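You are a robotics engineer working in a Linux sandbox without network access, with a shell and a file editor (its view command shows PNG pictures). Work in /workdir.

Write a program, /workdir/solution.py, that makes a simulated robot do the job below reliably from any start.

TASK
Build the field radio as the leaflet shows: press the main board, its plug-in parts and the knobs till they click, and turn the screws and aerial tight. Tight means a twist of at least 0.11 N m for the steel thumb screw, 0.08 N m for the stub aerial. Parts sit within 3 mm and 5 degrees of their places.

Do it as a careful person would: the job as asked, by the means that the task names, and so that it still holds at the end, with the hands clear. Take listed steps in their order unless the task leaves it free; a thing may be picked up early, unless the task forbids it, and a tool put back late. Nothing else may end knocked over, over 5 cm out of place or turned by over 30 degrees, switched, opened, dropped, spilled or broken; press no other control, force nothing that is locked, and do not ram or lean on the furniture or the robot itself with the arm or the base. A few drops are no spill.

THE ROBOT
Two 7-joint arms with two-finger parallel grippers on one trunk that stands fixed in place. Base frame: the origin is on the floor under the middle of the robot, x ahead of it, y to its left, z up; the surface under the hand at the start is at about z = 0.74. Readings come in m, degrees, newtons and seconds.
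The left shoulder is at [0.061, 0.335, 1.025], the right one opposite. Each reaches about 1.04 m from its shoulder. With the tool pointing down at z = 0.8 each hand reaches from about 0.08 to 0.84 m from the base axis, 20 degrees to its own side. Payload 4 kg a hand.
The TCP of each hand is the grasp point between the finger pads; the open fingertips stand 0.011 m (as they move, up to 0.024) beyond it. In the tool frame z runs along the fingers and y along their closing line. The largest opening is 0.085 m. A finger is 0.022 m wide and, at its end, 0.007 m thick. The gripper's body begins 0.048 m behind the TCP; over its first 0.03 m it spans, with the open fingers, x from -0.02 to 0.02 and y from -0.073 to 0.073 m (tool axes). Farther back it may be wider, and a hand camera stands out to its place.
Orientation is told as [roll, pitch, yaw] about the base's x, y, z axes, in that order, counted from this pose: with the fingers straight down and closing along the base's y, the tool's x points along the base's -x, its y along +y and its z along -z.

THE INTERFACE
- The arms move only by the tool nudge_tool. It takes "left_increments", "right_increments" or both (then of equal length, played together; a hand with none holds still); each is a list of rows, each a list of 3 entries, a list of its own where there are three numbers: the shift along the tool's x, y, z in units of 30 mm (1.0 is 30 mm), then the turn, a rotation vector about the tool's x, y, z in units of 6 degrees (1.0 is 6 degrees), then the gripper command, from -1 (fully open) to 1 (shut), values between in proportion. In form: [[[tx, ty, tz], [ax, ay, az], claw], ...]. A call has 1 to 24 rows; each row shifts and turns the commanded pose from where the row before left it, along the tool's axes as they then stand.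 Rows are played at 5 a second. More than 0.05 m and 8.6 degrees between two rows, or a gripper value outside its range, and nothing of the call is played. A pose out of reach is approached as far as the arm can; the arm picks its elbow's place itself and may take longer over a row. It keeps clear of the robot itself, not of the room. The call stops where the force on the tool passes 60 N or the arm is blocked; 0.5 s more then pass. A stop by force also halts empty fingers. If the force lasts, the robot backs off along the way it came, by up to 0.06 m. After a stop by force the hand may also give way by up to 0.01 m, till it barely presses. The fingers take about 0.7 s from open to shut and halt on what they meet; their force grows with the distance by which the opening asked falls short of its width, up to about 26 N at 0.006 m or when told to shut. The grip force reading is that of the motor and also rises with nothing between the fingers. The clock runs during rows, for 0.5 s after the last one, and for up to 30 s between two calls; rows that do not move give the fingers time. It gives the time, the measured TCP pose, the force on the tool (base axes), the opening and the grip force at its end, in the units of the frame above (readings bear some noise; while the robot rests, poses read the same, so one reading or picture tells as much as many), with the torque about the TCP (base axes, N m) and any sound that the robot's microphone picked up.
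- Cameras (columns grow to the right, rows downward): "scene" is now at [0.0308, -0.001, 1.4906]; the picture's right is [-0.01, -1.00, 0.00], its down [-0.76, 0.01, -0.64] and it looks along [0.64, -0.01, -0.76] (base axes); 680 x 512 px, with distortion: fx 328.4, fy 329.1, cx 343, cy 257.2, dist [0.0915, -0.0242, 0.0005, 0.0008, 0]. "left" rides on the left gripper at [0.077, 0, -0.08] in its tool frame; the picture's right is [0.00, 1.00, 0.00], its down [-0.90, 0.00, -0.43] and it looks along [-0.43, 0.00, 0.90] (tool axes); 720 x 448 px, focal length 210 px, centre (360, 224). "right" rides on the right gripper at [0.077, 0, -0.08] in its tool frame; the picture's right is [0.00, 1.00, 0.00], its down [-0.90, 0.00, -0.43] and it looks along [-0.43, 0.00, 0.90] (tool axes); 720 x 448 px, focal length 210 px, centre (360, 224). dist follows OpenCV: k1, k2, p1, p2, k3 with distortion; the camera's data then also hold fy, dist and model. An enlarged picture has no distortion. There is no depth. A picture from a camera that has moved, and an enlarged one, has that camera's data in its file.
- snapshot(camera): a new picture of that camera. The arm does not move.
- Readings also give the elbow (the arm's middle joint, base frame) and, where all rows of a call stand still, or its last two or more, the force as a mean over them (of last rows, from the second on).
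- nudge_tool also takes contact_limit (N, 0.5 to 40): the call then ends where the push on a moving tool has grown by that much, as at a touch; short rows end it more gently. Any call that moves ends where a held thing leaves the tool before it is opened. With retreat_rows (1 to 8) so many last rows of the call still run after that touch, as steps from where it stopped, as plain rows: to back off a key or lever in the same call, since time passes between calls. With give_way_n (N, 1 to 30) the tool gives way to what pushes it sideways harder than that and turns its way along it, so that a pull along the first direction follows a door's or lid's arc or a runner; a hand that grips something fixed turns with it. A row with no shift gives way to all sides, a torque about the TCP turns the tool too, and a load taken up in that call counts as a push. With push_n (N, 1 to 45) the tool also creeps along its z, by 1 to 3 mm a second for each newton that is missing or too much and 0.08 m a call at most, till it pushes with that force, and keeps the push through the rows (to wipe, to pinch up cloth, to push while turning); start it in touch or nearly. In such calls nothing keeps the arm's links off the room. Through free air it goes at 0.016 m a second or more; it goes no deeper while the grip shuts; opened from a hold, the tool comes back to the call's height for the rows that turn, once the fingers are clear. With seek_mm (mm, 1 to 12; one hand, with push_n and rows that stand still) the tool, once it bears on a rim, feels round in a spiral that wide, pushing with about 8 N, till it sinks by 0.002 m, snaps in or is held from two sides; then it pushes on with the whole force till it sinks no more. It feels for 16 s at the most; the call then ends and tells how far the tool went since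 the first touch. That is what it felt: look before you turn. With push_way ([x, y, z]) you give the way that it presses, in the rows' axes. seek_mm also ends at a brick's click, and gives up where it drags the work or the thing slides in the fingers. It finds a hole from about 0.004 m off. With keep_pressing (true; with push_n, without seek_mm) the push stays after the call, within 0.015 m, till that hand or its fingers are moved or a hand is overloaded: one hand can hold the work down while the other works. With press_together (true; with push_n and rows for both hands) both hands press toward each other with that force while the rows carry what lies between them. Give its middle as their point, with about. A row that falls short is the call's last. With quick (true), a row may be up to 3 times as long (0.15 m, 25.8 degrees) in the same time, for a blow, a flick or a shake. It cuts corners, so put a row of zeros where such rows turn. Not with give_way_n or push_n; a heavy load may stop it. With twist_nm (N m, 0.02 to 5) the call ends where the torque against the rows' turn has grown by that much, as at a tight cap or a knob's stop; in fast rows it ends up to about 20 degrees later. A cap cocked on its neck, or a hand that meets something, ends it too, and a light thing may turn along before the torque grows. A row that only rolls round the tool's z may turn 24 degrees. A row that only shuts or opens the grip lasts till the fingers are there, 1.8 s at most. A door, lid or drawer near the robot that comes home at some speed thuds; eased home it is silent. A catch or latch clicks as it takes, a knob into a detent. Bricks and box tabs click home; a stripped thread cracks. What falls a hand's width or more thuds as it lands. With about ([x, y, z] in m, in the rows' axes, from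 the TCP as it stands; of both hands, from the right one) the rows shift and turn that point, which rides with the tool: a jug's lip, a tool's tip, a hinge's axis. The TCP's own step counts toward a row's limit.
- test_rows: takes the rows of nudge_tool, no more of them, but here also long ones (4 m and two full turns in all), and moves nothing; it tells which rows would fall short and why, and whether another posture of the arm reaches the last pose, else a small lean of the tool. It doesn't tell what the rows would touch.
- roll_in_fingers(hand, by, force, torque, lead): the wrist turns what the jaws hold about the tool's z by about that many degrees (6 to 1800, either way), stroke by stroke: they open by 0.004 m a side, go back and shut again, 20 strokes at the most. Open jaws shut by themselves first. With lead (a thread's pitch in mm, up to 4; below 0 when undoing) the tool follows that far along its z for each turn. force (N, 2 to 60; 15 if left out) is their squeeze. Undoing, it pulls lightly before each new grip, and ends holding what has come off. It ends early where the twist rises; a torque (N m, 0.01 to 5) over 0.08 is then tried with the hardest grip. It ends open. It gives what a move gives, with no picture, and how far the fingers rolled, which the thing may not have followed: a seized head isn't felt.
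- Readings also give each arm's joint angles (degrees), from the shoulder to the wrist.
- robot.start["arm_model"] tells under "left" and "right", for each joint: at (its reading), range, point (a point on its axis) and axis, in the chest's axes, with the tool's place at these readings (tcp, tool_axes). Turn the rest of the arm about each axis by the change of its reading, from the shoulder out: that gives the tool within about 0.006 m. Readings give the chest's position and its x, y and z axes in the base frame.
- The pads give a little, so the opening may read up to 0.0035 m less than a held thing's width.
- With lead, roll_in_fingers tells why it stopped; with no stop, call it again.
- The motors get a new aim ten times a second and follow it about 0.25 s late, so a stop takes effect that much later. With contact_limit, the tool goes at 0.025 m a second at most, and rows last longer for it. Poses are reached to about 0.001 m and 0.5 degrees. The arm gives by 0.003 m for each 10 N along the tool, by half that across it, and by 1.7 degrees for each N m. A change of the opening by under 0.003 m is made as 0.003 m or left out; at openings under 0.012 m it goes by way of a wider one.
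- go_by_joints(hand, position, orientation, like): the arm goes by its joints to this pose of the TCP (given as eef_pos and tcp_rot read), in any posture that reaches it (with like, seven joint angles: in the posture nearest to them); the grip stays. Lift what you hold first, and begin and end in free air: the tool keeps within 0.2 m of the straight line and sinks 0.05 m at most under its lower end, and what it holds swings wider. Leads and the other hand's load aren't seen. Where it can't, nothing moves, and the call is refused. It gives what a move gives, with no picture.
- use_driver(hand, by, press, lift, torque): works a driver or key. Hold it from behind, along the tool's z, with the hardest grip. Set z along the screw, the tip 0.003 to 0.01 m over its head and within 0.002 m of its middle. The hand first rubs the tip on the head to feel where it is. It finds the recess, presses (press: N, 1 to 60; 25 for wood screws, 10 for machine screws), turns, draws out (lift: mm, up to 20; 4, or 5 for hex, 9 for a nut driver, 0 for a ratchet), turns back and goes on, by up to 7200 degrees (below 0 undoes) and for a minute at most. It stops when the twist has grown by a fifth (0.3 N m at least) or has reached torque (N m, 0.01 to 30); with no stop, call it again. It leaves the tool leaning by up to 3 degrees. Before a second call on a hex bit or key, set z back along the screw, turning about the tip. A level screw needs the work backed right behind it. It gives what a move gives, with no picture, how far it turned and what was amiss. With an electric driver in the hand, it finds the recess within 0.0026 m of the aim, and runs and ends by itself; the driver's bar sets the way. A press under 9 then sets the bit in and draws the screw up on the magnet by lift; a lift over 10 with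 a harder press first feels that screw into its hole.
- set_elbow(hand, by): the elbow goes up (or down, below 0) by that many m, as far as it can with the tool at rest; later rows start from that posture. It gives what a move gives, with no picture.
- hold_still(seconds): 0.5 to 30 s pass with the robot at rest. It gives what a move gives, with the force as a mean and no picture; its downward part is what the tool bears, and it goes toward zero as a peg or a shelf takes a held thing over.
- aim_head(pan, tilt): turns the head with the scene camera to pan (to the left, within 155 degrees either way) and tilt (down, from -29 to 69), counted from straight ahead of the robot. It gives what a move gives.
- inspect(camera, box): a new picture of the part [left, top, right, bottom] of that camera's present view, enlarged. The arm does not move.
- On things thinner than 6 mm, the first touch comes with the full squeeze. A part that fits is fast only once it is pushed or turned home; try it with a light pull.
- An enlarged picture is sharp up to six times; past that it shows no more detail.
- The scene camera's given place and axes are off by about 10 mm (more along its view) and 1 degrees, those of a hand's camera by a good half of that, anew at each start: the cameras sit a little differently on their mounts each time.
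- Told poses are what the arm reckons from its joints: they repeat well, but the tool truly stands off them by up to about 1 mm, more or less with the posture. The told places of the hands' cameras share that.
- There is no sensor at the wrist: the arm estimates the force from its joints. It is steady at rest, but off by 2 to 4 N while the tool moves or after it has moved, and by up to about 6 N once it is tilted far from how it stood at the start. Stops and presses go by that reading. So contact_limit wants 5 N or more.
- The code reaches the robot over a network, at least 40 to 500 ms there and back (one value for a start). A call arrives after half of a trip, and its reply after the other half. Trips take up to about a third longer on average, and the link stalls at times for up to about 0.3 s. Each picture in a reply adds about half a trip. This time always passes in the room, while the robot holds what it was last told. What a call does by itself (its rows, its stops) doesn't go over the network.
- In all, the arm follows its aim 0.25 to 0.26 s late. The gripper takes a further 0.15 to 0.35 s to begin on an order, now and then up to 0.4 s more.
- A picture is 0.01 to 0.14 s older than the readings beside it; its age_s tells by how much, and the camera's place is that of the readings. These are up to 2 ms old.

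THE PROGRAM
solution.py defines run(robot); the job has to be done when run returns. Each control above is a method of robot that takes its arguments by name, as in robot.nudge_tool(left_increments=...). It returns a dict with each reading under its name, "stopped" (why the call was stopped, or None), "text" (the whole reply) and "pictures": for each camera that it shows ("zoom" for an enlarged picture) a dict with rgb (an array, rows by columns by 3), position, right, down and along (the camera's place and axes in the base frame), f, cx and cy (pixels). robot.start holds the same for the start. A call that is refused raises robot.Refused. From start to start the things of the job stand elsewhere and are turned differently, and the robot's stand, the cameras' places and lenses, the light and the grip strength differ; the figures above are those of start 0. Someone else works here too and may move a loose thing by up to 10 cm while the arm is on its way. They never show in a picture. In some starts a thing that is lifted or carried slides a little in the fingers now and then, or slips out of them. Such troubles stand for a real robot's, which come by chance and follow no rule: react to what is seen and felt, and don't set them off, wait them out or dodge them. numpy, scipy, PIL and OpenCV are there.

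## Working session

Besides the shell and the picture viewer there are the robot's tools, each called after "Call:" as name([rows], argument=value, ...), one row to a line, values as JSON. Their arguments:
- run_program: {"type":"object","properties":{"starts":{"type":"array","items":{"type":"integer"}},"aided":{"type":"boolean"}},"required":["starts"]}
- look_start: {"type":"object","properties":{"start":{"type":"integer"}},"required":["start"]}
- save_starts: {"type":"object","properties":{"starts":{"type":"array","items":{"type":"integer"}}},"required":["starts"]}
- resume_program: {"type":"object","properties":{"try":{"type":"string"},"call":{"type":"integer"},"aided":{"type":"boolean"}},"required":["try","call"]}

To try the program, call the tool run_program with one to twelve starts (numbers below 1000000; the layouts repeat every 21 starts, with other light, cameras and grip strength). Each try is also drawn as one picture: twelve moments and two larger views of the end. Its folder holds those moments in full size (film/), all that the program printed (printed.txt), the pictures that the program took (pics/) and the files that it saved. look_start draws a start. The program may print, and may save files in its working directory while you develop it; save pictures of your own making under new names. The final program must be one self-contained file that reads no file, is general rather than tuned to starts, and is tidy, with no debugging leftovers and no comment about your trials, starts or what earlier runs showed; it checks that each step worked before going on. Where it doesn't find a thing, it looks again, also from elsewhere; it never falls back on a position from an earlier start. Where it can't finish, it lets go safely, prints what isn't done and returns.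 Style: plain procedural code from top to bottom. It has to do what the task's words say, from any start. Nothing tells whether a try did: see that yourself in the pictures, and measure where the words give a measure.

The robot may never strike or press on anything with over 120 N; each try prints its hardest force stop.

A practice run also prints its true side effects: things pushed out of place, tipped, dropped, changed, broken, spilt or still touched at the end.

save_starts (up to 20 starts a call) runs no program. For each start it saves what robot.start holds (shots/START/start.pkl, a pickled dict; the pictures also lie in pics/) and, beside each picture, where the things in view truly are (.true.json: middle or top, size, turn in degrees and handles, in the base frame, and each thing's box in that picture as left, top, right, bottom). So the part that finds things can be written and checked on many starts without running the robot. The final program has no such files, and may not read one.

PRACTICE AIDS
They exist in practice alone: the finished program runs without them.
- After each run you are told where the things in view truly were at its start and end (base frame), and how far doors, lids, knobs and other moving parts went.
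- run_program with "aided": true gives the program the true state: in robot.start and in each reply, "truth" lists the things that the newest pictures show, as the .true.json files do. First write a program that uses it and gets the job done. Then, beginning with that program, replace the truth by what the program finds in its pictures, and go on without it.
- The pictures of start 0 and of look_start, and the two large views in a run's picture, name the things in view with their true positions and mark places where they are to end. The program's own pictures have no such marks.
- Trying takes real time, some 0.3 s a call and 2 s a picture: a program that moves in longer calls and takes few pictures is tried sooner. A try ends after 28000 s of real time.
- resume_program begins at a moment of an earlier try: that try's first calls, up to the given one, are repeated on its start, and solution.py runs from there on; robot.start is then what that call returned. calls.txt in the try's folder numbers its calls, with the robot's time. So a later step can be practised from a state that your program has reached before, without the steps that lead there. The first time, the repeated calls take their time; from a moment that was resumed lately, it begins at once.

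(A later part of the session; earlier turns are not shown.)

View /workdir/runs/002_start1/pics/000_scene.png

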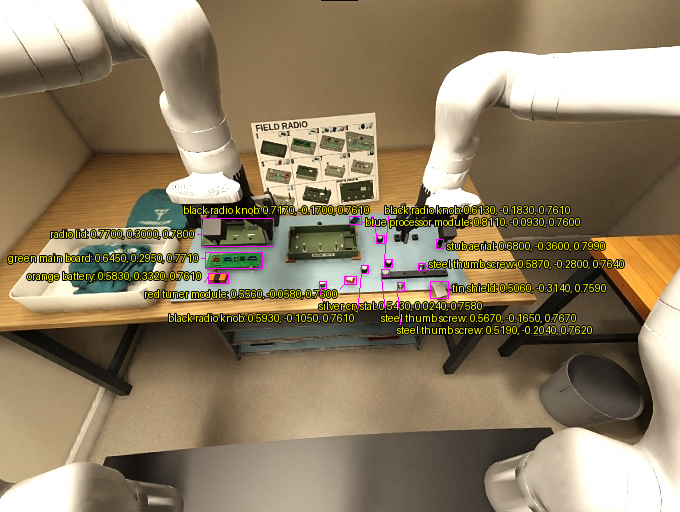

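```bash
cd /workdir; cat > tools_truth.py <<'E'
import json,glob,sys
def truth(s):
    out={}
    for c in ('scene','right','left'):
        for t in json.load(open(f'shots/{s}/pics/000_{c}.true.json'))['things']:
            out[(t['name'],tuple(t['centre']))]=t
    return sorted(out.values(),key=lambda t:t['name'])
if __name__=='__main__':
    import collections
    by=collections.defaultdict(list)
    for s in range(20):
        for t in truth(s): by[t['name']].append((s,t))
    for n,l in by.items():
        print(n,l[0][1]['size'])
        for s,t in l: print('   ',s,t['centre'],t['yaw'],t['tilt'],t['foot_top_z'],{k:v for k,v in t.items() if k not in('name','centre','size','yaw','tilt','foot_top_z','box')} or '')
E
python3 tools_truth.py
```

```text
black buzzer [0.015, 0.015, 0.018]
    0 [0.884, -0.241, 0.749] 165.0 180 [0.74, 0.758] 
    2 [0.613, -0.238, 0.761] 87.0 0 [0.752, 0.77] 
    3 [0.583, 0.122, 0.761] -131.0 0 [0.752, 0.77] 
    4 [0.604, -0.417, 0.749] 30.0 180 [0.74, 0.758] 
    5 [0.696, -0.225, 0.761] -31.0 0 [0.752, 0.77] 
    6 [0.807, -0.115, 0.761] 37.0 0 [0.752, 0.77] 
    7 [0.801, -0.228, 0.761] 137.0 0 [0.752, 0.77] 
    8 [0.834, -0.016, 0.761] 146.0 0 [0.752, 0.77] 
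    9 [0.678, -0.298, 0.761] 72.0 0 [0.752, 0.77] 
    10 [0.599, -0.147, 0.761] 52.0 0 [0.752, 0.77] 
    11 [0.532, -0.157, 0.761] 31.0 0 [0.752, 0.77] 
    12 [0.652, -0.247, 0.761] -156.0 0 [0.752, 0.77] 
    13 [0.568, 0.034, 0.761] -167.0 0 [0.752, 0.77] 
    14 [0.839, -0.061, 0.761] 7.0 0 [0.752, 0.77] 
    15 [0.751, -0.272, 0.761] 106.0 0 [0.752, 0.77] 
    16 [0.667, -0.082, 0.761] -47.0 0 [0.752, 0.77] 
    17 [0.85, -0.183, 0.761] 71.0 0 [0.752, 0.77] 
    18 [0.549, 0.115, 0.761] -75.0 0 [0.752, 0.77] 
    19 [0.523, -0.257, 0.761] -116.0 0 [0.752, 0.77] 
black radio knob [0.022, 0.022, 0.017]
    0 [0.596, -0.164, 0.761] 151.0 0 [0.752, 0.769] 
    0 [0.494, -0.248, 0.751] -87.0 90 [0.737, 0.765] 
    0 [0.823, -0.376, 0.761] -144.0 0 [0.752, 0.769] 
    1 [0.613, -0.183, 0.761] -58.0 0 [0.752, 0.769] 
    1 [0.593, -0.105, 0.761] -19.0 0 [0.752, 0.769] 
    1 [0.717, -0.17, 0.761] 162.0 0 [0.752, 0.769] 
    2 [0.653, -0.043, 0.761] 141.0 0 [0.752, 0.769] 
    2 [0.531, -0.069, 0.761] 177.0 0 [0.752, 0.769] 
    2 [0.488, 0.029, 0.751] -89.0 90 [0.738, 0.764] 
    3 [0.533, -0.001, 0.761] -124.0 0 [0.752, 0.769] 
    3 [0.516, -0.074, 0.761] 148.0 0 [0.752, 0.769] 
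    3 [0.777, -0.285, 0.761] 170.0 0 [0.752, 0.769] 
    4 [0.551, -0.062, 0.761] -155.0 0 [0.752, 0.769] 
    4 [0.637, -0.196, 0.761] 24.0 0 [0.752, 0.769] 
    4 [0.835, -0.133, 0.761] 97.0 0 [0.752, 0.769] 
    5 [0.635, -0.135, 0.761] -159.0 0 [0.752, 0.769] 
    5 [0.591, -0.125, 0.761] 127.0 0 [0.752, 0.769] 
    5 [0.76, -0.123, 0.761] 106.0 0 [0.752, 0.769] 
    6 [0.654, 0.029, 0.761] -22.0 0 [0.752, 0.769] 
    6 [0.624, -0.015, 0.761] 131.0 0 [0.752, 0.769] 
    6 [0.608, 0.105, 0.761] 140.0 0 [0.752, 0.769] 
    7 [0.64, -0.182, 0.761] 71.0 0 [0.752, 0.769] 
    7 [0.495, -0.181, 0.751] -88.0 90 [0.738, 0.764] 
    7 [0.817, -0.355, 0.761] 151.0 0 [0.752, 0.769] 
    8 [0.611, -0.1, 0.761] -14.0 0 [0.752, 0.769] 
    8 [0.526, -0.108, 0.761] 140.0 0 [0.752, 0.769] 
    8 [0.683, -0.267, 0.761] 5.0 0 [0.752, 0.769] 
    9 [0.659, -0.259, 0.761] -45.0 0 [0.752, 0.769] 
    9 [0.526, -0.173, 0.761] 77.0 0 [0.752, 0.769] 
    9 [0.565, -0.047, 0.761] -81.0 0 [0.752, 0.769] 
    10 [0.659, 0.057, 0.761] 44.0 0 [0.752, 0.769] 
    10 [0.609, -0.047, 0.761] 29.0 0 [0.752, 0.769] 
    10 [0.781, -0.223, 0.749] 117.0 0 [0.74, 0.757] 
    11 [0.518, 0.091, 0.761] 126.0 0 [0.752, 0.769] 
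    11 [0.543, 0.037, 0.761] 137.0 0 [0.752, 0.769] 
    11 [0.483, -0.231, 0.749] -52.0 180 [0.74, 0.757] 
    12 [0.49, -0.176, 0.751] -86.0 88 [0.735, 0.767] 
    12 [0.61, -0.161, 0.761] -123.0 0 [0.752, 0.769] 
    12 [0.815, 0.019, 0.761] -136.0 0 [0.752, 0.769] 
    13 [0.653, -0.158, 0.761] -1.0 0 [0.752, 0.769] 
    13 [0.52, -0.18, 0.761] -95.0 0 [0.752, 0.769] 
    13 [0.587, -0.345, 0.761] 31.0 0 [0.752, 0.769] 
    14 [0.632, -0.112, 0.761] -27.0 0 [0.752, 0.769] 
    14 [0.601, -0.056, 0.761] 56.0 0 [0.752, 0.769] 
    14 [0.639, -0.256, 0.761] -74.0 0 [0.752, 0.769] 
    15 [0.564, -0.107, 0.761] 139.0 0 [0.752, 0.769] 
    15 [0.648, -0.158, 0.761] -49.0 0 [0.752, 0.769] 
    15 [0.497, -0.342, 0.751] -93.0 90 [0.738, 0.764] 
    16 [0.649, -0.02, 0.761] -92.0 0 [0.752, 0.769] 
    16 [0.503, -0.035, 0.751] -88.0 90 [0.735, 0.766] 
    16 [0.732, -0.046, 0.761] 51.0 0 [0.752, 0.769] 
    17 [0.643, -0.065, 0.761] -90.0 0 [0.752, 0.769] 
    17 [0.602, -0.084, 0.761] 86.0 0 [0.752, 0.769] 
    17 [0.516, -0.201, 0.761] -77.0 0 [0.752, 0.769] 
    18 [0.484, 0.039, 0.749] 172.0 180 [0.74, 0.757] 
    18 [0.604, -0.038, 0.761] 47.0 0 [0.752, 0.769] 
    18 [0.745, -0.089, 0.761] 117.0 0 [0.752, 0.769] 
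    19 [0.621, -0.06, 0.761] -92.0 0 [0.752, 0.769] 
    19 [0.61, -0.139, 0.761] 11.0 0 [0.752, 0.769] 
    19 [0.834, 0.049, 0.761] -93.0 0 [0.752, 0.769] 
blue processor module [0.024, 0.04, 0.017]
    0 [0.643, -0.312, 0.76] -177.0 0 [0.752, 0.769] 
    1 [0.811, -0.093, 0.76] -125.0 0 [0.752, 0.769] 
    2 [0.616, -0.291, 0.76] 58.0 0 [0.752, 0.769] 
    3 [0.669, -0.041, 0.76] 78.0 0 [0.752, 0.769] 
    4 [0.869, -0.279, 0.75] 158.0 22 [0.734, 0.766] 
    5 [0.804, 0.151, 0.76] 124.0 0 [0.752, 0.769] 
    6 [0.64, -0.157, 0.76] -85.0 0 [0.752, 0.769] 
    7 [0.741, -0.189, 0.763] 159.0 18 [0.749, 0.777] 
    8 [0.768, -0.268, 0.761] -163.0 23 [0.746, 0.777] 
    9 [0.848, -0.334, 0.76] -85.0 0 [0.752, 0.769] 
    10 [0.684, -0.078, 0.76] -63.0 0 [0.752, 0.769] 
    11 [0.788, -0.145, 0.762] -2.0 26 [0.746, 0.779] 
    12 [0.846, -0.193, 0.76] -88.0 0 [0.752, 0.769] 
    13 [0.519, -0.328, 0.76] 4.0 0 [0.752, 0.769] 
    14 [0.82, -0.114, 0.762] -79.0 14 [0.749, 0.775] 
    15 [0.836, -0.245, 0.76] -117.0 0 [0.752, 0.769] 
    16 [0.842, -0.155, 0.76] -31.0 0 [0.752, 0.769] 
    17 [0.724, -0.308, 0.76] 96.0 0 [0.752, 0.769] 
    18 [0.824, 0.247, 0.76] -13.0 0 [0.752, 0.769] 
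    19 [0.848, -0.265, 0.76] -40.0 0 [0.752, 0.769] 
green main board [0.16, 0.056, 0.01]
    0 [0.645, 0.295, 0.771] -90.0 0 [0.766, 0.776] 
    1 [0.645, 0.295, 0.771] -90.0 0 [0.766, 0.776] 
    2 [0.645, 0.395, 0.771] -90.0 0 [0.766, 0.776] 
    3 [0.645, 0.395, 0.771] -90.0 0 [0.766, 0.776] 
    4 [0.645, 0.345, 0.771] -90.0 0 [0.766, 0.776] 
    5 [0.645, 0.395, 0.771] -90.0 0 [0.766, 0.776] 
    6 [0.645, 0.445, 0.771] -90.0 0 [0.766, 0.776] 
    7 [0.645, 0.345, 0.771] -90.0 0 [0.766, 0.776] 
    8 [0.645, 0.345, 0.771] -90.0 0 [0.766, 0.776] 
    9 [0.645, 0.295, 0.771] -90.0 0 [0.766, 0.776] 
    10 [0.645, 0.495, 0.771] -90.0 0 [0.766, 0.776] 
    11 [0.645, 0.495, 0.771] -90.0 0 [0.766, 0.776] 
    12 [0.645, 0.345, 0.771] -90.0 0 [0.766, 0.776] 
    13 [0.645, 0.345, 0.771] -90.0 0 [0.766, 0.776] 
    14 [0.645, 0.395, 0.771] -90.0 0 [0.766, 0.776] 
    15 [0.645, 0.295, 0.771] -90.0 0 [0.766, 0.776] 
    16 [0.645, 0.395, 0.771] -90.0 0 [0.766, 0.776] 
    17 [0.645, 0.395, 0.771] -90.0 0 [0.766, 0.776] 
    18 [0.645, 0.495, 0.771] -90.0 0 [0.766, 0.776] 
    19 [0.645, 0.395, 0.771] -90.0 0 [0.766, 0.776] 
orange battery [0.026, 0.048, 0.018]
    0 [0.553, 0.093, 0.761] 115.0 0 [0.752, 0.77] 
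    1 [0.583, 0.332, 0.761] 176.0 0 [0.752, 0.77] 
    2 [0.596, 0.136, 0.761] -23.0 0 [0.752, 0.77] 
    3 [0.536, 0.385, 0.761] 58.0 0 [0.752, 0.77] 
    4 [0.509, 0.32, 0.759] 108.0 24 [0.74, 0.778] 
    5 [0.568, 0.398, 0.761] 138.0 0 [0.752, 0.77] 
    6 [0.57, 0.434, 0.761] 25.0 0 [0.752, 0.77] 
    7 [0.57, 0.108, 0.761] -87.0 0 [0.752, 0.77] 
    8 [0.587, 0.177, 0.761] -114.0 0 [0.752, 0.77] 
    9 [0.569, 0.337, 0.761] -94.0 0 [0.752, 0.77] 
    10 [0.516, 0.374, 0.761] 132.0 0 [0.752, 0.77] 
    11 [0.49, 0.169, 0.753] 173.0 90 [0.74, 0.766] 
    12 [0.561, 0.036, 0.761] 105.0 0 [0.752, 0.77] 
    13 [0.536, 0.199, 0.761] -24.0 0 [0.752, 0.77] 
    14 [0.561, 0.39, 0.761] 78.0 0 [0.752, 0.77] 
    15 [0.559, -0.048, 0.761] 85.0 0 [0.752, 0.77] 
    16 [0.561, 0.039, 0.761] 86.0 0 [0.752, 0.77] 
    17 [0.503, 0.032, 0.757] 87.0 20 [0.74, 0.774] 
    18 [0.517, 0.437, 0.761] -136.0 0 [0.752, 0.77] 
    19 [0.575, 0.353, 0.761] 89.0 0 [0.752, 0.77] 
purple display module [0.038, 0.028, 0.018]
    0 [0.69, -0.422, 0.751] 66.0 13 [0.737, 0.765] 
    1 [0.841, -0.329, 0.761] 127.0 0 [0.752, 0.77] 
    2 [0.755, -0.195, 0.761] 168.0 0 [0.752, 0.77] 
    3 [0.522, -0.215, 0.761] 15.0 0 [0.752, 0.77] 
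    4 [0.76, -0.321, 0.761] -124.0 0 [0.752, 0.77] 
    5 [0.636, -0.272, 0.761] -24.0 0 [0.752, 0.77] 
    6 [0.717, -0.277, 0.75] 127.0 27 [0.734, 0.767] 
    7 [0.714, -0.1, 0.761] -131.0 0 [0.752, 0.77] 
    8 [0.635, -0.3, 0.761] 163.0 0 [0.752, 0.77] 
    9 [0.747, -0.209, 0.761] 115.0 0 [0.752, 0.77] 
    10 [0.784, 0.055, 0.761] 28.0 33 [0.746, 0.777] 
    11 [0.825, 0.107, 0.761] 115.0 0 [0.752, 0.77] 
    12 [0.78, -0.322, 0.761] -99.0 0 [0.752, 0.77] 
    13 [0.801, 0.006, 0.761] -77.0 0 [0.752, 0.77] 
    14 [0.747, -0.134, 0.762] 35.0 39 [0.747, 0.778] 
    15 [0.603, -0.428, 0.749] -151.0 32 [0.734, 0.764] 
    16 [0.699, -0.188, 0.761] 99.0 32 [0.746, 0.776] 
    17 [0.798, -0.272, 0.761] 41.0 0 [0.752, 0.77] 
    18 [0.841, -0.171, 0.761] 40.0 0 [0.752, 0.77] 
    19 [0.607, -0.297, 0.761] -85.0 0 [0.752, 0.77] 
radio lid [0.22, 0.12, 0.037]
    0 [0.77, 0.3, 0.78] -90.0 0 [0.762, 0.799] 
    1 [0.77, 0.3, 0.78] -90.0 0 [0.762, 0.799] 
    2 [0.77, 0.4, 0.78] -90.0 0 [0.762, 0.799] 
    3 [0.77, 0.4, 0.78] -90.0 0 [0.762, 0.799] 
    4 [0.77, 0.35, 0.78] -90.0 0 [0.762, 0.799] 
    5 [0.77, 0.4, 0.78] -90.0 0 [0.762, 0.799] 
    6 [0.77, 0.45, 0.78] -90.0 0 [0.762, 0.799] 
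    7 [0.77, 0.35, 0.78] -90.0 0 [0.762, 0.799] 
    8 [0.77, 0.35, 0.78] -90.0 0 [0.762, 0.799] 
    9 [0.77, 0.3, 0.78] -90.0 0 [0.762, 0.799] 
    10 [0.77, 0.5, 0.78] -90.0 0 [0.762, 0.799] 
    11 [0.77, 0.5, 0.78] -90.0 0 [0.762, 0.799] 
    12 [0.77, 0.35, 0.78] -90.0 0 [0.762, 0.799] 
    13 [0.77, 0.35, 0.78] -90.0 0 [0.762, 0.799] 
    14 [0.77, 0.4, 0.78] -90.0 0 [0.762, 0.799] 
    15 [0.77, 0.3, 0.78] -90.0 0 [0.762, 0.799] 
    16 [0.77, 0.4, 0.78] -90.0 0 [0.762, 0.799] 
    17 [0.77, 0.4, 0.78] -90.0 0 [0.762, 0.799] 
    18 [0.77, 0.5, 0.78] -90.0 0 [0.762, 0.799] 
    19 [0.77, 0.4, 0.78] -90.0 0 [0.762, 0.799] 
red tuner module [0.021, 0.03, 0.016]
    0 [0.753, -0.176, 0.76] 37.0 0 [0.752, 0.768] 
    1 [0.556, -0.058, 0.76] -25.0 0 [0.752, 0.768] 
    2 [0.896, -0.112, 0.748] 11.0 180 [0.74, 0.756] 
    3 [0.63, -0.198, 0.76] -118.0 0 [0.752, 0.768] 
    4 [0.727, -0.103, 0.76] 92.0 0 [0.752, 0.768] 
    5 [0.806, 0.051, 0.76] -120.0 0 [0.752, 0.768] 
    6 [0.799, 0.022, 0.76] 0.0 0 [0.752, 0.768] 
    7 [0.595, -0.229, 0.76] -157.0 0 [0.752, 0.768] 
    8 [0.599, 0.005, 0.76] 146.0 0 [0.752, 0.768] 
    9 [0.608, -0.316, 0.76] -110.0 0 [0.752, 0.768] 
    10 [0.497, -0.073, 0.748] 92.0 0 [0.74, 0.756] 
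    11 [0.622, -0.207, 0.76] 27.0 0 [0.752, 0.768] 
    12 [0.835, -0.331, 0.76] -116.0 0 [0.752, 0.768] 
    13 [0.802, 0.129, 0.76] 72.0 0 [0.752, 0.768] 
    14 [0.586, 0.201, 0.76] -112.0 0 [0.752, 0.768] 
    15 [0.553, 0.016, 0.76] -13.0 0 [0.752, 0.768] 
    16 [0.799, 0.046, 0.76] -168.0 0 [0.752, 0.768] 
    17 [0.707, -0.147, 0.761] 6.0 29 [0.746, 0.776] 
    18 [0.757, -0.205, 0.76] 143.0 0 [0.752, 0.768] 
    19 [0.777, -0.284, 0.76] -146.0 0 [0.752, 0.768] 
silver crystal [0.013, 0.021, 0.016]
    0 [0.562, -0.067, 0.758] -8.0 90 [0.752, 0.765] 
    1 [0.543, 0.024, 0.758] -172.0 90 [0.752, 0.765] 
    2 [0.724, -0.269, 0.758] -126.0 90 [0.752, 0.765] 
    3 [0.575, -0.264, 0.758] -95.0 90 [0.752, 0.765] 
    4 [0.611, 0.097, 0.758] 89.0 90 [0.752, 0.765] 
    5 [0.501, -0.186, 0.749] 146.0 56 [0.736, 0.762] 
    6 [0.775, -0.195, 0.758] 15.0 90 [0.752, 0.765] 
    7 [0.527, 0.01, 0.758] 60.0 90 [0.752, 0.765] 
    8 [0.825, 0.028, 0.758] 143.0 90 [0.752, 0.765] 
    9 [0.891, -0.406, 0.746] 32.0 90 [0.74, 0.753] 
    10 [0.732, 0.076, 0.758] 142.0 90 [0.752, 0.765] 
    11 [0.738, -0.179, 0.758] -70.0 90 [0.752, 0.765] 
    12 [0.517, -0.345, 0.758] 148.0 90 [0.752, 0.765] 
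    13 [0.552, 0.069, 0.758] -24.0 90 [0.752, 0.765] 
    14 [0.649, -0.161, 0.758] 147.0 90 [0.752, 0.765] 
    16 [0.603, 0.158, 0.758] 54.0 90 [0.752, 0.765] 
    17 [0.744, -0.111, 0.758] 139.0 90 [0.752, 0.765] 
    18 [0.539, 0.157, 0.758] -49.0 90 [0.752, 0.765] 
    19 [0.854, -0.127, 0.758] -29.0 90 [0.752, 0.765] 
steel thumb screw [0.02, 0.02, 0.025]
    0 [0.575, -0.109, 0.762] 102.0 90 [0.749, 0.775] 
    0 [0.535, -0.173, 0.762] 35.0 90 [0.751, 0.773] 
    0 [0.625, -0.385, 0.762] 94.0 90 [0.752, 0.772] 
    0 [0.74, -0.26, 0.762] -33.0 90 [0.749, 0.775] 
    1 [0.567, -0.165, 0.767] -90.0 0 [0.755, 0.78] 
    1 [0.519, -0.204, 0.762] 143.0 90 [0.752, 0.772] 
    1 [0.731, -0.387, 0.762] 86.0 90 [0.752, 0.772] 
    1 [0.587, -0.28, 0.764] -21.0 103 [0.752, 0.777] 
    2 [0.57, -0.009, 0.762] -126.0 90 [0.752, 0.772] 
    2 [0.54, -0.149, 0.762] 4.0 90 [0.752, 0.772] 
    2 [0.615, 0.081, 0.762] -27.0 90 [0.752, 0.772] 
    2 [0.768, -0.019, 0.762] -105.0 90 [0.752, 0.772] 
    3 [0.614, -0.12, 0.762] 139.0 90 [0.752, 0.772] 
    3 [0.661, -0.082, 0.762] 35.0 90 [0.752, 0.772] 
    3 [0.801, -0.084, 0.765] -109.0 105 [0.751, 0.778] 
    3 [0.846, -0.235, 0.762] -112.0 90 [0.752, 0.772] 
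    4 [0.542, -0.167, 0.762] 142.0 90 [0.752, 0.772] 
    4 [0.662, -0.114, 0.762] -88.0 90 [0.752, 0.772] 
    4 [0.493, -0.045, 0.748] 161.0 65 [0.732, 0.764] 
    4 [0.846, -0.333, 0.762] 135.0 90 [0.752, 0.772] 
    5 [0.513, -0.04, 0.762] 154.0 90 [0.752, 0.772] 
    5 [0.559, -0.006, 0.762] -23.0 90 [0.752, 0.772] 
    5 [0.586, 0.088, 0.762] -86.0 90 [0.752, 0.772] 
    5 [0.716, -0.319, 0.753] -101.0 104 [0.74, 0.765] 
    6 [0.553, 0.018, 0.762] -34.0 90 [0.75, 0.774] 
    6 [0.59, -0.092, 0.762] 91.0 90 [0.75, 0.775] 
    6 [0.526, -0.143, 0.762] -47.0 90 [0.751, 0.773] 
    6 [0.639, -0.22, 0.762] 63.0 90 [0.75, 0.774] 
    7 [0.507, -0.01, 0.748] -62.0 64 [0.733, 0.762] 
    7 [0.592, -0.134, 0.762] 58.0 90 [0.752, 0.772] 
    7 [0.664, -0.278, 0.762] -107.0 90 [0.752, 0.772] 
    7 [0.726, -0.335, 0.762] 86.0 90 [0.752, 0.772] 
    8 [0.543, -0.197, 0.762] 22.0 90 [0.752, 0.772] 
    8 [0.662, -0.193, 0.762] -48.0 90 [0.752, 0.772] 
    8 [0.721, -0.221, 0.764] 107.0 103 [0.752, 0.777] 
    8 [0.557, -0.324, 0.762] 24.0 90 [0.752, 0.772] 
    9 [0.653, -0.188, 0.762] 26.0 90 [0.752, 0.772] 
    9 [0.605, -0.182, 0.762] 106.0 90 [0.752, 0.772] 
    9 [0.711, -0.123, 0.762] -123.0 90 [0.752, 0.772] 
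    9 [0.738, -0.294, 0.764] 17.0 103 [0.752, 0.777] 
    10 [0.527, 0.001, 0.762] 135.0 90 [0.752, 0.772] 
    10 [0.6, 0.091, 0.762] -87.0 90 [0.752, 0.772] 
    10 [0.664, -0.019, 0.762] 116.0 90 [0.752, 0.772] 
    10 [0.827, -0.192, 0.762] -9.0 90 [0.752, 0.772] 
    11 [0.591, -0.014, 0.762] 110.0 90 [0.752, 0.772] 
    11 [0.544, -0.006, 0.762] -109.0 90 [0.752, 0.772] 
    11 [0.582, 0.113, 0.762] 74.0 90 [0.752, 0.772] 
    11 [0.723, -0.128, 0.762] 42.0 90 [0.752, 0.772] 
    12 [0.582, -0.073, 0.762] 102.0 90 [0.752, 0.772] 
    12 [0.641, -0.116, 0.762] -54.0 90 [0.752, 0.772] 
    12 [0.729, -0.158, 0.762] -100.0 90 [0.752, 0.772] 
    12 [0.722, -0.304, 0.762] 162.0 90 [0.752, 0.772] 
    13 [0.6, -0.124, 0.762] 75.0 90 [0.752, 0.772] 
    13 [0.616, -0.051, 0.762] 2.0 90 [0.752, 0.772] 
    13 [0.816, -0.249, 0.762] 81.0 90 [0.752, 0.772] 
    13 [0.662, -0.244, 0.762] 177.0 90 [0.752, 0.772] 
    14 [0.548, -0.147, 0.765] -169.0 104 [0.752, 0.777] 
    14 [0.566, -0.013, 0.762] -126.0 90 [0.752, 0.772] 
    14 [0.535, 0.159, 0.762] 50.0 90 [0.752, 0.772] 
    14 [0.802, -0.264, 0.762] -93.0 90 [0.752, 0.772] 
    15 [0.53, -0.17, 0.762] 173.0 90 [0.752, 0.772] 
    15 [0.53, -0.246, 0.762] 24.0 90 [0.752, 0.772] 
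    15 [0.711, -0.373, 0.762] -93.0 90 [0.752, 0.772] 
    15 [0.733, -0.322, 0.762] -85.0 90 [0.752, 0.772] 
    16 [0.521, -0.104, 0.762] -150.0 90 [0.752, 0.772] 
    16 [0.573, -0.026, 0.762] -72.0 90 [0.752, 0.772] 
    16 [0.567, 0.113, 0.762] 31.0 90 [0.752, 0.772] 
    16 [0.633, -0.223, 0.762] 31.0 90 [0.752, 0.772] 
    17 [0.575, -0.015, 0.762] -173.0 90 [0.752, 0.772] 
    17 [0.539, -0.076, 0.762] 62.0 90 [0.752, 0.772] 
    17 [0.593, -0.21, 0.762] 7.0 90 [0.752, 0.772] 
    17 [0.601, -0.29, 0.762] 30.0 90 [0.752, 0.772] 
    18 [0.651, 0.027, 0.762] 127.0 90 [0.752, 0.772] 
    18 [0.581, 0.061, 0.762] 24.0 90 [0.752, 0.772] 
    18 [0.561, 0.212, 0.762] -29.0 90 [0.752, 0.772] 
    18 [0.493, -0.077, 0.752] -164.0 180 [0.74, 0.765] 
    19 [0.518, -0.135, 0.762] -146.0 90 [0.752, 0.772] 
    19 [0.638, -0.018, 0.762] -57.0 90 [0.752, 0.772] 
    19 [0.703, -0.374, 0.75] -65.0 90 [0.738, 0.762] 
    19 [0.549, 0.062, 0.762] 17.0 90 [0.752, 0.772] 
tin shield [0.03, 0.04, 0.021]
    0 [0.799, 0.126, 0.762] 93.0 0 [0.752, 0.773] 
    1 [0.506, -0.314, 0.759] -77.0 26 [0.74, 0.779] 
    2 [0.622, -0.164, 0.762] -163.0 0 [0.752, 0.773] 
    3 [0.524, 0.057, 0.762] 51.0 0 [0.752, 0.773] 
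    4 [0.522, 0.107, 0.762] -178.0 0 [0.752, 0.773] 
    5 [0.835, -0.261, 0.762] -134.0 0 [0.752, 0.773] 
    6 [0.503, 0.186, 0.758] 83.0 23 [0.74, 0.776] 
    7 [0.812, 0.001, 0.762] 133.0 0 [0.752, 0.773] 
    8 [0.779, -0.368, 0.76] 3.0 30 [0.74, 0.779] 
    9 [0.726, -0.357, 0.762] -120.0 0 [0.752, 0.773] 
    10 [0.711, -0.217, 0.76] -30.0 26 [0.74, 0.781] 
    11 [0.596, 0.257, 0.762] 104.0 0 [0.752, 0.773] 
    12 [0.516, -0.247, 0.762] -160.0 0 [0.752, 0.773] 
    13 [0.766, -0.348, 0.762] -169.0 0 [0.752, 0.773] 
    14 [0.742, -0.222, 0.762] 26.0 0 [0.752, 0.773] 
    15 [0.8, -0.118, 0.762] -80.0 0 [0.752, 0.773] 
    16 [0.783, -0.289, 0.762] -159.0 0 [0.752, 0.773] 
    17 [0.596, 0.104, 0.762] 95.0 0 [0.752, 0.773] 
    18 [0.629, -0.094, 0.762] 68.0 0 [0.752, 0.773] 
    19 [0.559, 0.22, 0.762] -161.0 0 [0.752, 0.773] 
stub aerial [0.016, 0.015, 0.095]
    1 [0.68, -0.36, 0.799] -90.0 0 [0.752, 0.847] 
    15 [0.68, -0.36, 0.799] -90.0 0 [0.752, 0.847] 
```

```bash
cd /workdir; cat > solution.py <<'E'
import numpy as np
def run(robot):
    s=robot.start
    r=robot.go_by_joints(hand='left',position=[0.35,0.5,1.05],orientation=[0,0,0])
    print(r['text'])
    r=robot.go_by_joints(hand='right',position=[0.35,-0.5,1.05],orientation=[0,0,0])
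    print(r['text'])
    r=robot.snapshot(camera='scene')
    print(r['text'], r.keys())
    for box in ([255,110,405,222],[260,115,340,175],[325,115,405,175],[260,160,340,220],[325,160,405,220],[280,215,393,300],[190,210,303,295],[385,220,498,305]):
        r=robot.inspect(camera='scene',box=box)
        print(r['text'], {k:(v if k!='rgb' else v.shape) for k,v in r['pictures']['zoom'].items()})
E
```

```text
(no output)
```

Call:
run_program(starts=[0], aided=true)

```text
start 0: the program ran to its end; ended at 10 s after 11 calls; force stops 0; side effects: none; picture: runs/003_start0/film.png
truly, at the start (base frame, m): orange battery middle [0.553, 0.093, 0.761], turned 115.0 degrees; radio lid middle [0.77, 0.3, 0.78], turned -90.0 degrees; green main board middle [0.645, 0.295, 0.771], turned -90.0 degrees; red tuner module middle [0.753, -0.176, 0.76], turned 37.0 degrees; blue processor module middle [0.643, -0.312, 0.76], turned -177.0 degrees; purple display module middle [0.69, -0.422, 0.751], turned 66.0 degrees; silver crystal middle [0.562, -0.067, 0.758], turned -8.0 degrees; black buzzer middle [0.884, -0.241, 0.749], turned 165.0 degrees; tin shield middle [0.799, 0.126, 0.762], turned 93.0 degrees; steel thumb screw middle [0.575, -0.109, 0.762], turned 102.0 degrees; steel thumb screw middle [0.535, -0.173, 0.762], turned 35.0 degrees; steel thumb screw middle [0.625, -0.385, 0.762], turned 94.0 degrees; steel thumb screw middle [0.74, -0.26, 0.762], turned -33.0 degrees; black radio knob middle [0.596, -0.164, 0.761], turned 151.0 degrees; black radio knob middle [0.494, -0.248, 0.751], turned -87.0 degrees; black radio knob middle [0.823, -0.376, 0.761], turned -144.0 degrees
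truly, at the end (base frame, m): orange battery middle [0.553, 0.093, 0.761], turned 115.0 degrees; radio lid middle [0.77, 0.3, 0.78], turned -90.0 degrees; green main board middle [0.645, 0.295, 0.771], turned -90.0 degrees; red tuner module middle [0.753, -0.176, 0.76], turned 37.0 degrees; blue processor module middle [0.643, -0.312, 0.76], turned -177.0 degrees; purple display module middle [0.69, -0.422, 0.751], turned 66.0 degrees; silver crystal middle [0.562, -0.067, 0.758], turned -8.0 degrees; black buzzer middle [0.884, -0.241, 0.749], turned 165.0 degrees; tin shield middle [0.799, 0.126, 0.762], turned 93.0 degrees; steel thumb screw middle [0.575, -0.109, 0.762], turned 102.0 degrees; steel thumb screw middle [0.535, -0.173, 0.762], turned 35.0 degrees; steel thumb screw middle [0.625, -0.385, 0.762], turned 94.0 degrees; steel thumb screw middle [0.74, -0.26, 0.762], turned -33.0 degrees; black radio knob middle [0.596, -0.164, 0.761], turned 151.0 degrees; black radio knob middle [0.494, -0.248, 0.751], turned -87.0 degrees; black radio knob middle [0.823, -0.376, 0.761], turned -144.0 degrees
{'position': array([ 3.0800e-02, -1.0000e-03,  1.4906e+00]), 'right': array([-0.0113, -0.9999,  0.    ]), 'down': array([-0.7646,  0.0086, -0.6444]), 'along': array([ 0.6444, -0.0073, -0.7647]), 'f': 1496.8, 'cx': 398.4, 'cy': 665.5, 'age_s': 0.052, 'rgb': (513, 680, 3)}
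8.59 times; it has an f, cx and cy of its own {'position': array([ 3.0800e-02, -1.0000e-03,  1.4906e+00]), 'right': array([-0.0113, -0.9999,  0.    ]), 'down': array([-0.7646,  0.0086, -0.6444]), 'along': array([ 0.6444, -0.0073, -0.7647]), 'f': 2820.1, 'cx': 705.7, 'cy': 1205.3, 'age_s': 0.049, 'rgb': (513, 680, 3)}
8.57 times; it has an f, cx and cy of its own {'position': array([ 3.0800e-02, -1.0000e-03,  1.4906e+00]), 'right': array([-0.0113, -0.9999,  0.    ]), 'down': array([-0.7646,  0.0086, -0.6444]), 'along': array([ 0.6444, -0.0073, -0.7647]), 'f': 2814.5, 'cx': 153.4, 'cy': 1204.1, 'age_s': 0.042, 'rgb': (513, 680, 3)}
8.55 times; it has an f, cx and cy of its own {'position': array([ 3.0800e-02, -1.0000e-03,  1.4906e+00]), 'right': array([-0.0113, -0.9999,  0.    ]), 'down': array([-0.7646,  0.0086, -0.6444]), 'along': array([ 0.6444, -0.0073, -0.7647]), 'f': 2809.1, 'cx': 705.6, 'cy': 826.2, 'age_s': 0.023, 'rgb': (513, 680, 3)}
8.53 times; it has an f, cx and cy of its own {'position': array([ 3.0800e-02, -1.0000e-03,  1.4906e+00]), 'right': array([-0.0113, -0.9999,  0.    ]), 'down': array([-0.7646,  0.0086, -0.6444]), 'along': array([ 0.6444, -0.0073, -0.7647]), 'f': 2801.0, 'cx': 153.3, 'cy': 824.6, 'age_s': 0.05, 'rgb': (513, 680, 3)}
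6.03 times; it has an f, cx and cy of its own {'position': array([ 3.0800e-02, -1.0000e-03,  1.4906e+00]), 'right': array([-0.0113, -0.9999,  0.    ]), 'down': array([-0.7646,  0.0086, -0.6444]), 'along': array([ 0.6444, -0.0073, -0.7647]), 'f': 1981.8, 'cx': 379.0, 'cy': 254.9, 'age_s': 0.024, 'rgb': (513, 680, 3)}
6.07 times; it has an f, cx and cy of its own {'position': array([ 3.0800e-02, -1.0000e-03,  1.4906e+00]), 'right': array([-0.0113, -0.9999,  0.    ]), 'down': array([-0.7646,  0.0086, -0.6444]), 'along': array([ 0.6444, -0.0073, -0.7647]), 'f': 1992.4, 'cx': 917.3, 'cy': 285.1, 'age_s': 0.038, 'rgb': (513, 680, 3)}
6.07 times; it has an f, cx and cy of its own {'position': array([ 3.0800e-02, -1.0000e-03,  1.4906e+00]), 'right': array([-0.0113, -0.9999,  0.    ]), 'down': array([-0.7646,  0.0086, -0.6444]), 'along': array([ 0.6444, -0.0073, -0.7647]), 'f': 1992.4, 'cx': -248.2, 'cy': 224.7, 'age_s': 0.031, 'rgb': (513, 680, 3)}
```

```bash
cd /workdir; ls runs/003_start0 runs/003_start0/pics; cat runs/003_start0/printed.txt | head -70; cat runs/003_start0/calls.txt
```

```text
runs/003_start0:
calls.txt
film
film.png
pics
printed.txt
solution.py

runs/003_start0/pics:
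000_left.json
000_left.png
000_right.json
000_right.png
000_scene.json
000_scene.png
004_scene.json
004_scene.png
005_zoom.json
005_zoom.png
006_zoom.json
006_zoom.png
007_zoom.json
007_zoom.png
008_zoom.json
008_zoom.png
009_zoom.json
009_zoom.png
010_zoom.json
010_zoom.png
011_zoom.json
011_zoom.png
012_zoom.json
012_zoom.png
time: 4.8
left_eef_pos: [0.3499, 0.5002, 1.0499]
left_tcp_rot: [0.1, 0.1, 0.0]
left_contact_force: [0.9, 0.5, 0.0]
left_wrist_torque: [-0.07, 0.08, 0.12]
left_gripper_width: 0.0852
left_grasp_force: 0.2
left_joint angles: [90.5, -47.8, 66.9, 102.6, 43.5, 98.1, 154.5]
left_elbow: [0.0722, 0.638, 1.312]
right_eef_pos: [0.4649, -0.2815, 1.0234]
right_tcp_rot: [0.0, 0.0, -0.1]
right_contact_force: [0.0, 0.1, 0.0]
right_wrist_torque: [0.15, -0.13, -0.04]
right_gripper_width: 0.0852
right_grasp_force: 0.0
right_joint angles: [-41.1, 38.8, -84.0, 91.7, 38.8, 84.9, 134.6]
right_elbow: [0.2479, -0.5079, 1.3571]
chest position: [-0.0, -0.0, 1.0249]
chest axes: [[1.0, 0.0, 0.0], [0.0, 1.0, 0.0], [0.0, 0.0, 1.0]]
head pan, tilt: [-0.6, 49.9]
time: 7.7
left_eef_pos: [0.3499, 0.5002, 1.0501]
left_tcp_rot: [0.1, 0.1, 0.0]
left_contact_force: [0.5, 0.3, -0.4]
left_wrist_torque: [-0.03, 0.11, 0.11]
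left_gripper_width: 0.0852
left_grasp_force: 0.0
left_joint angles: [90.4, -47.8, 66.9, 102.6, 43.5, 98.0, 154.5]
left_elbow: [0.0722, 0.638, 1.312]
right_eef_pos: [0.35, -0.5002, 1.0497]
right_tcp_rot: [0.3, 0.2, 0.1]
right_contact_force: [0.0, -0.4, -1.1]
right_wrist_torque: [0.18, 0.12, -0.01]
right_gripper_width: 0.0852
right_grasp_force: 0.0
right_joint angles: [-88.1, 42.4, -104.8, 99.3, 40.4, 92.9, 161.0]
right_elbow: [0.0559, -0.6101, 1.3401]
chest position: [-0.0, -0.0, 1.0249]
chest axes: [[1.0, -0.0001, 0.0], [0.0001, 1.0, 0.0], [0.0, 0.0, 1.0]]
head pan, tilt: [-0.6, 49.9]
taken dict_keys(['stopped', 'text', 'taken', 'truth', 'pictures'])
4.56 times; it has an f, cx and cy of its own {'position': array([ 3.0800e-02, -1.0000e-03,  1.4906e+00]), 'right': array([-0.0113, -0.9999,  0.    ]), 'down': array([-0.7646,  0.0086, -0.6444]), 'along': array([ 0.6444, -0.0073, -0.7647]), 'f': 1496.8, 'cx': 398.4, 'cy': 665.5, 'age_s': 0.052, 'rgb': (513, 680, 3)}
8.59 times; it has an f, cx and cy of its own {'position': array([ 3.0800e-02, -1.0000e-03,  1.4906e+00]), 'right': array([-0.0113, -0.9999,  0.    ]), 'down': array([-0.7646,  0.0086, -0.6444]), 'along': array([ 0.6444, -0.0073, -0.7647]), 'f': 2820.1, 'cx': 705.7, 'cy': 1205.3, 'age_s': 0.049, 'rgb': (513, 680, 3)}
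8.57 times; it has an f, cx and cy of its own {'position': array([ 3.0800e-02, -1.0000e-03,  1.4906e+00]), 'right': array([-0.0113, -0.9999,  0.    ]), 'down': array([-0.7646,  0.0086, -0.6444]), 'along': array([ 0.6444, -0.0073, -0.7647]), 'f': 2814.5, 'cx': 153.4, 'cy': 1204.1, 'age_s': 0.042, 'rgb': (513, 680, 3)}
8.55 times; it has an f, cx and cy of its own {'position': array([ 3.0800e-02, -1.0000e-03,  1.4906e+00]), 'right': array([-0.0113, -0.9999,  0.    ]), 'down': array([-0.7646,  0.0086, -0.6444]), 'along': array([ 0.6444, -0.0073, -0.7647]), 'f': 2809.1, 'cx': 705.6, 'cy': 826.2, 'age_s': 0.023, 'rgb': (513, 680, 3)}
8.53 times; it has an f, cx and cy of its own {'position': array([ 3.0800e-02, -1.0000e-03,  1.4906e+00]), 'right': array([-0.0113, -0.9999,  0.    ]), 'down': array([-0.7646,  0.0086, -0.6444]), 'along': array([ 0.6444, -0.0073, -0.7647]), 'f': 2801.0, 'cx': 153.3, 'cy': 824.6, 'age_s': 0.05, 'rgb': (513, 680, 3)}
6.03 times; it has an f, cx and cy of its own {'position': array([ 3.0800e-02, -1.0000e-03,  1.4906e+00]), 'right': array([-0.0113, -0.9999,  0.    ]), 'down': array([-0.7646,  0.0086, -0.6444]), 'along': array([ 0.6444, -0.0073, -0.7647]), 'f': 1981.8, 'cx': 379.0, 'cy': 254.9, 'age_s': 0.024, 'rgb': (513, 680, 3)}
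6.07 times; it has an f, cx and cy of its own {'position': array([ 3.0800e-02, -1.0000e-03,  1.4906e+00]), 'right': array([-0.0113, -0.9999,  0.    ]), 'down': array([-0.7646,  0.0086, -0.6444]), 'along': array([ 0.6444, -0.0073, -0.7647]), 'f': 1992.4, 'cx': 917.3, 'cy': 285.1, 'age_s': 0.038, 'rgb': (513, 680, 3)}
6.07 times; it has an f, cx and cy of its own {'position': array([ 3.0800e-02, -1.0000e-03,  1.4906e+00]), 'right': array([-0.0113, -0.9999,  0.    ]), 'down': array([-0.7646,  0.0086, -0.6444]), 'along': array([ 0.6444, -0.0073, -0.7647]), 'f': 1992.4, 'cx': -248.2, 'cy': 224.7, 'age_s': 0.031, 'rgb': (513, 680, 3)}
1 4.8 s go_by_joints
2 7.7 s go_by_joints
3 7.9 s snapshot
4 8.2 s inspect
5 8.4 s inspect
6 8.7 s inspect
7 8.9 s inspect
8 9.2 s inspect
9 9.4 s inspect
10 9.7 s inspect
11 10.0 s inspect
```

View /workdir/runs/003_start0/film.png

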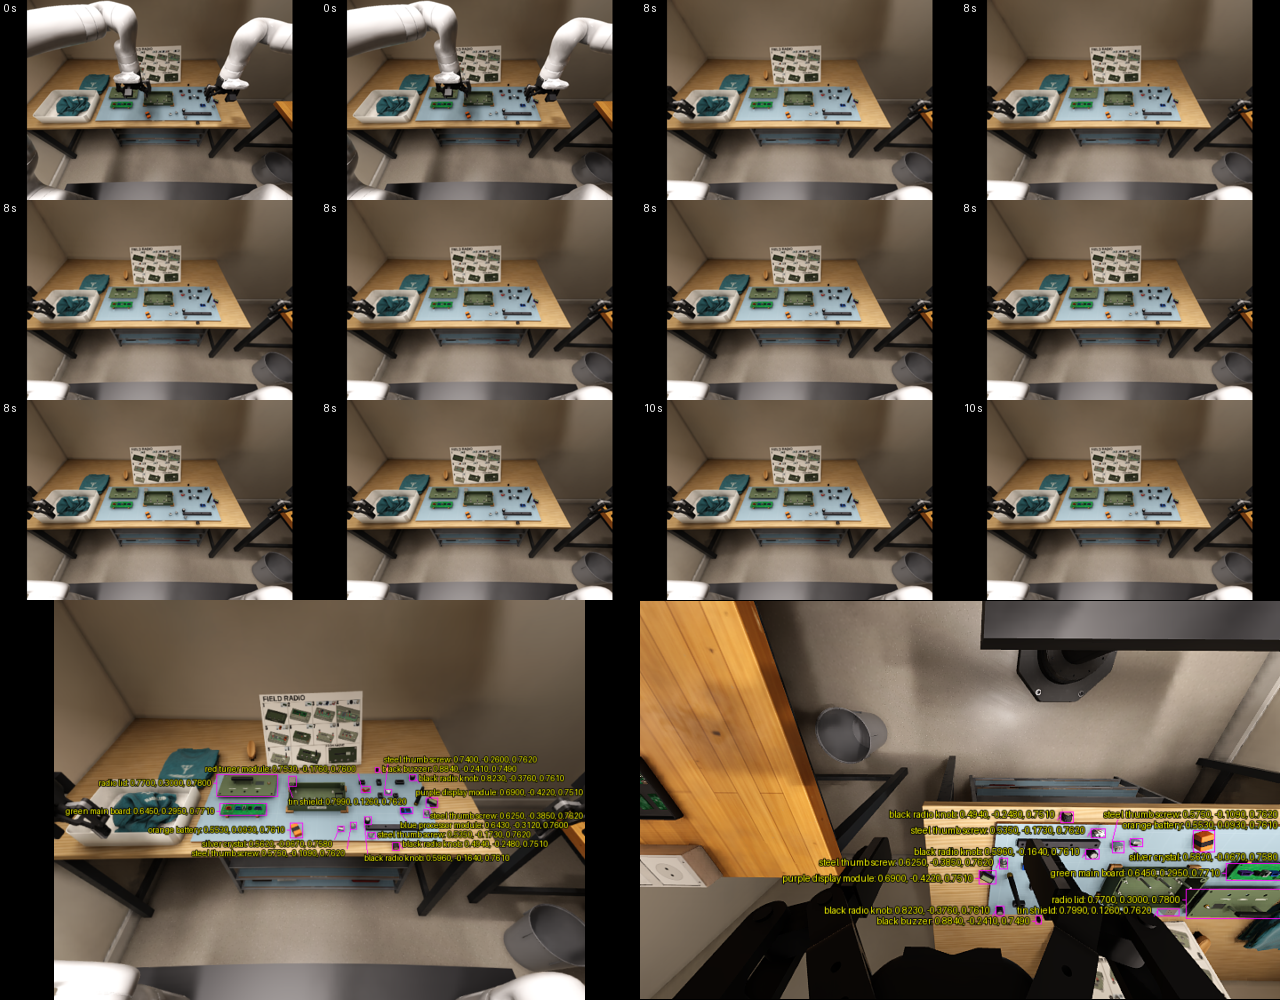

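View /workdir/runs/003_start0/pics/005_zoom.png

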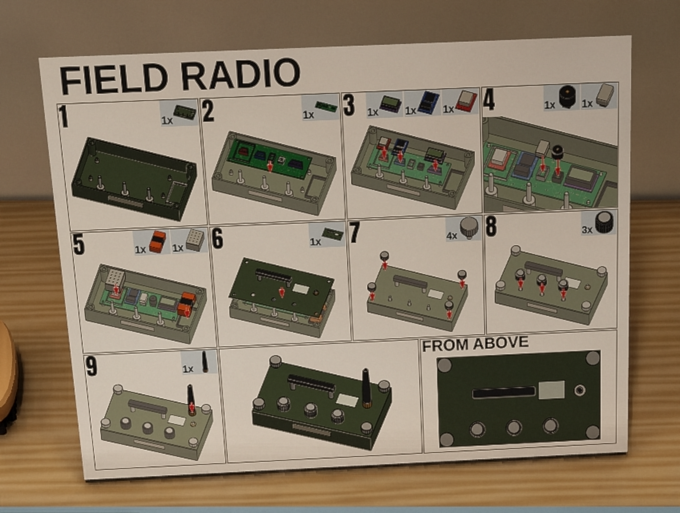

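```bash
cd /workdir; mkdir -p v; cat > mont.py <<'E'
import sys
from PIL import Image
def mont(files,out,cols=2,scale=1.0):
    ims=[Image.open(f).convert('RGB') if isinstance(f,str) else Image.fromarray(f) for f in files]
    ims=[i.resize((int(i.width*scale),int(i.height*scale)),Image.LANCZOS) if scale!=1 else i for i in ims]
    w=max(i.width for i in ims);h=max(i.height for i in ims)
    rows=(len(ims)+cols-1)//cols
    m=Image.new('RGB',(w*cols,h*rows))
    for k,i in enumerate(ims): m.paste(i,((k%cols)*w,(k//cols)*h))
    m.save(out)
if __name__=='__main__':
    mont(sys.argv[4:],sys.argv[1],int(sys.argv[2]),float(sys.argv[3]))
E
python3 mont.py v/a.png 2 1 runs/003_start0/pics/00[6-9]_zoom.png;python3 mont.py v/b.png 2 1 runs/003_start0/pics/01[0-2]_zoom.png runs/003_start0/pics/004_scene.png
```

```text
(no output)
```

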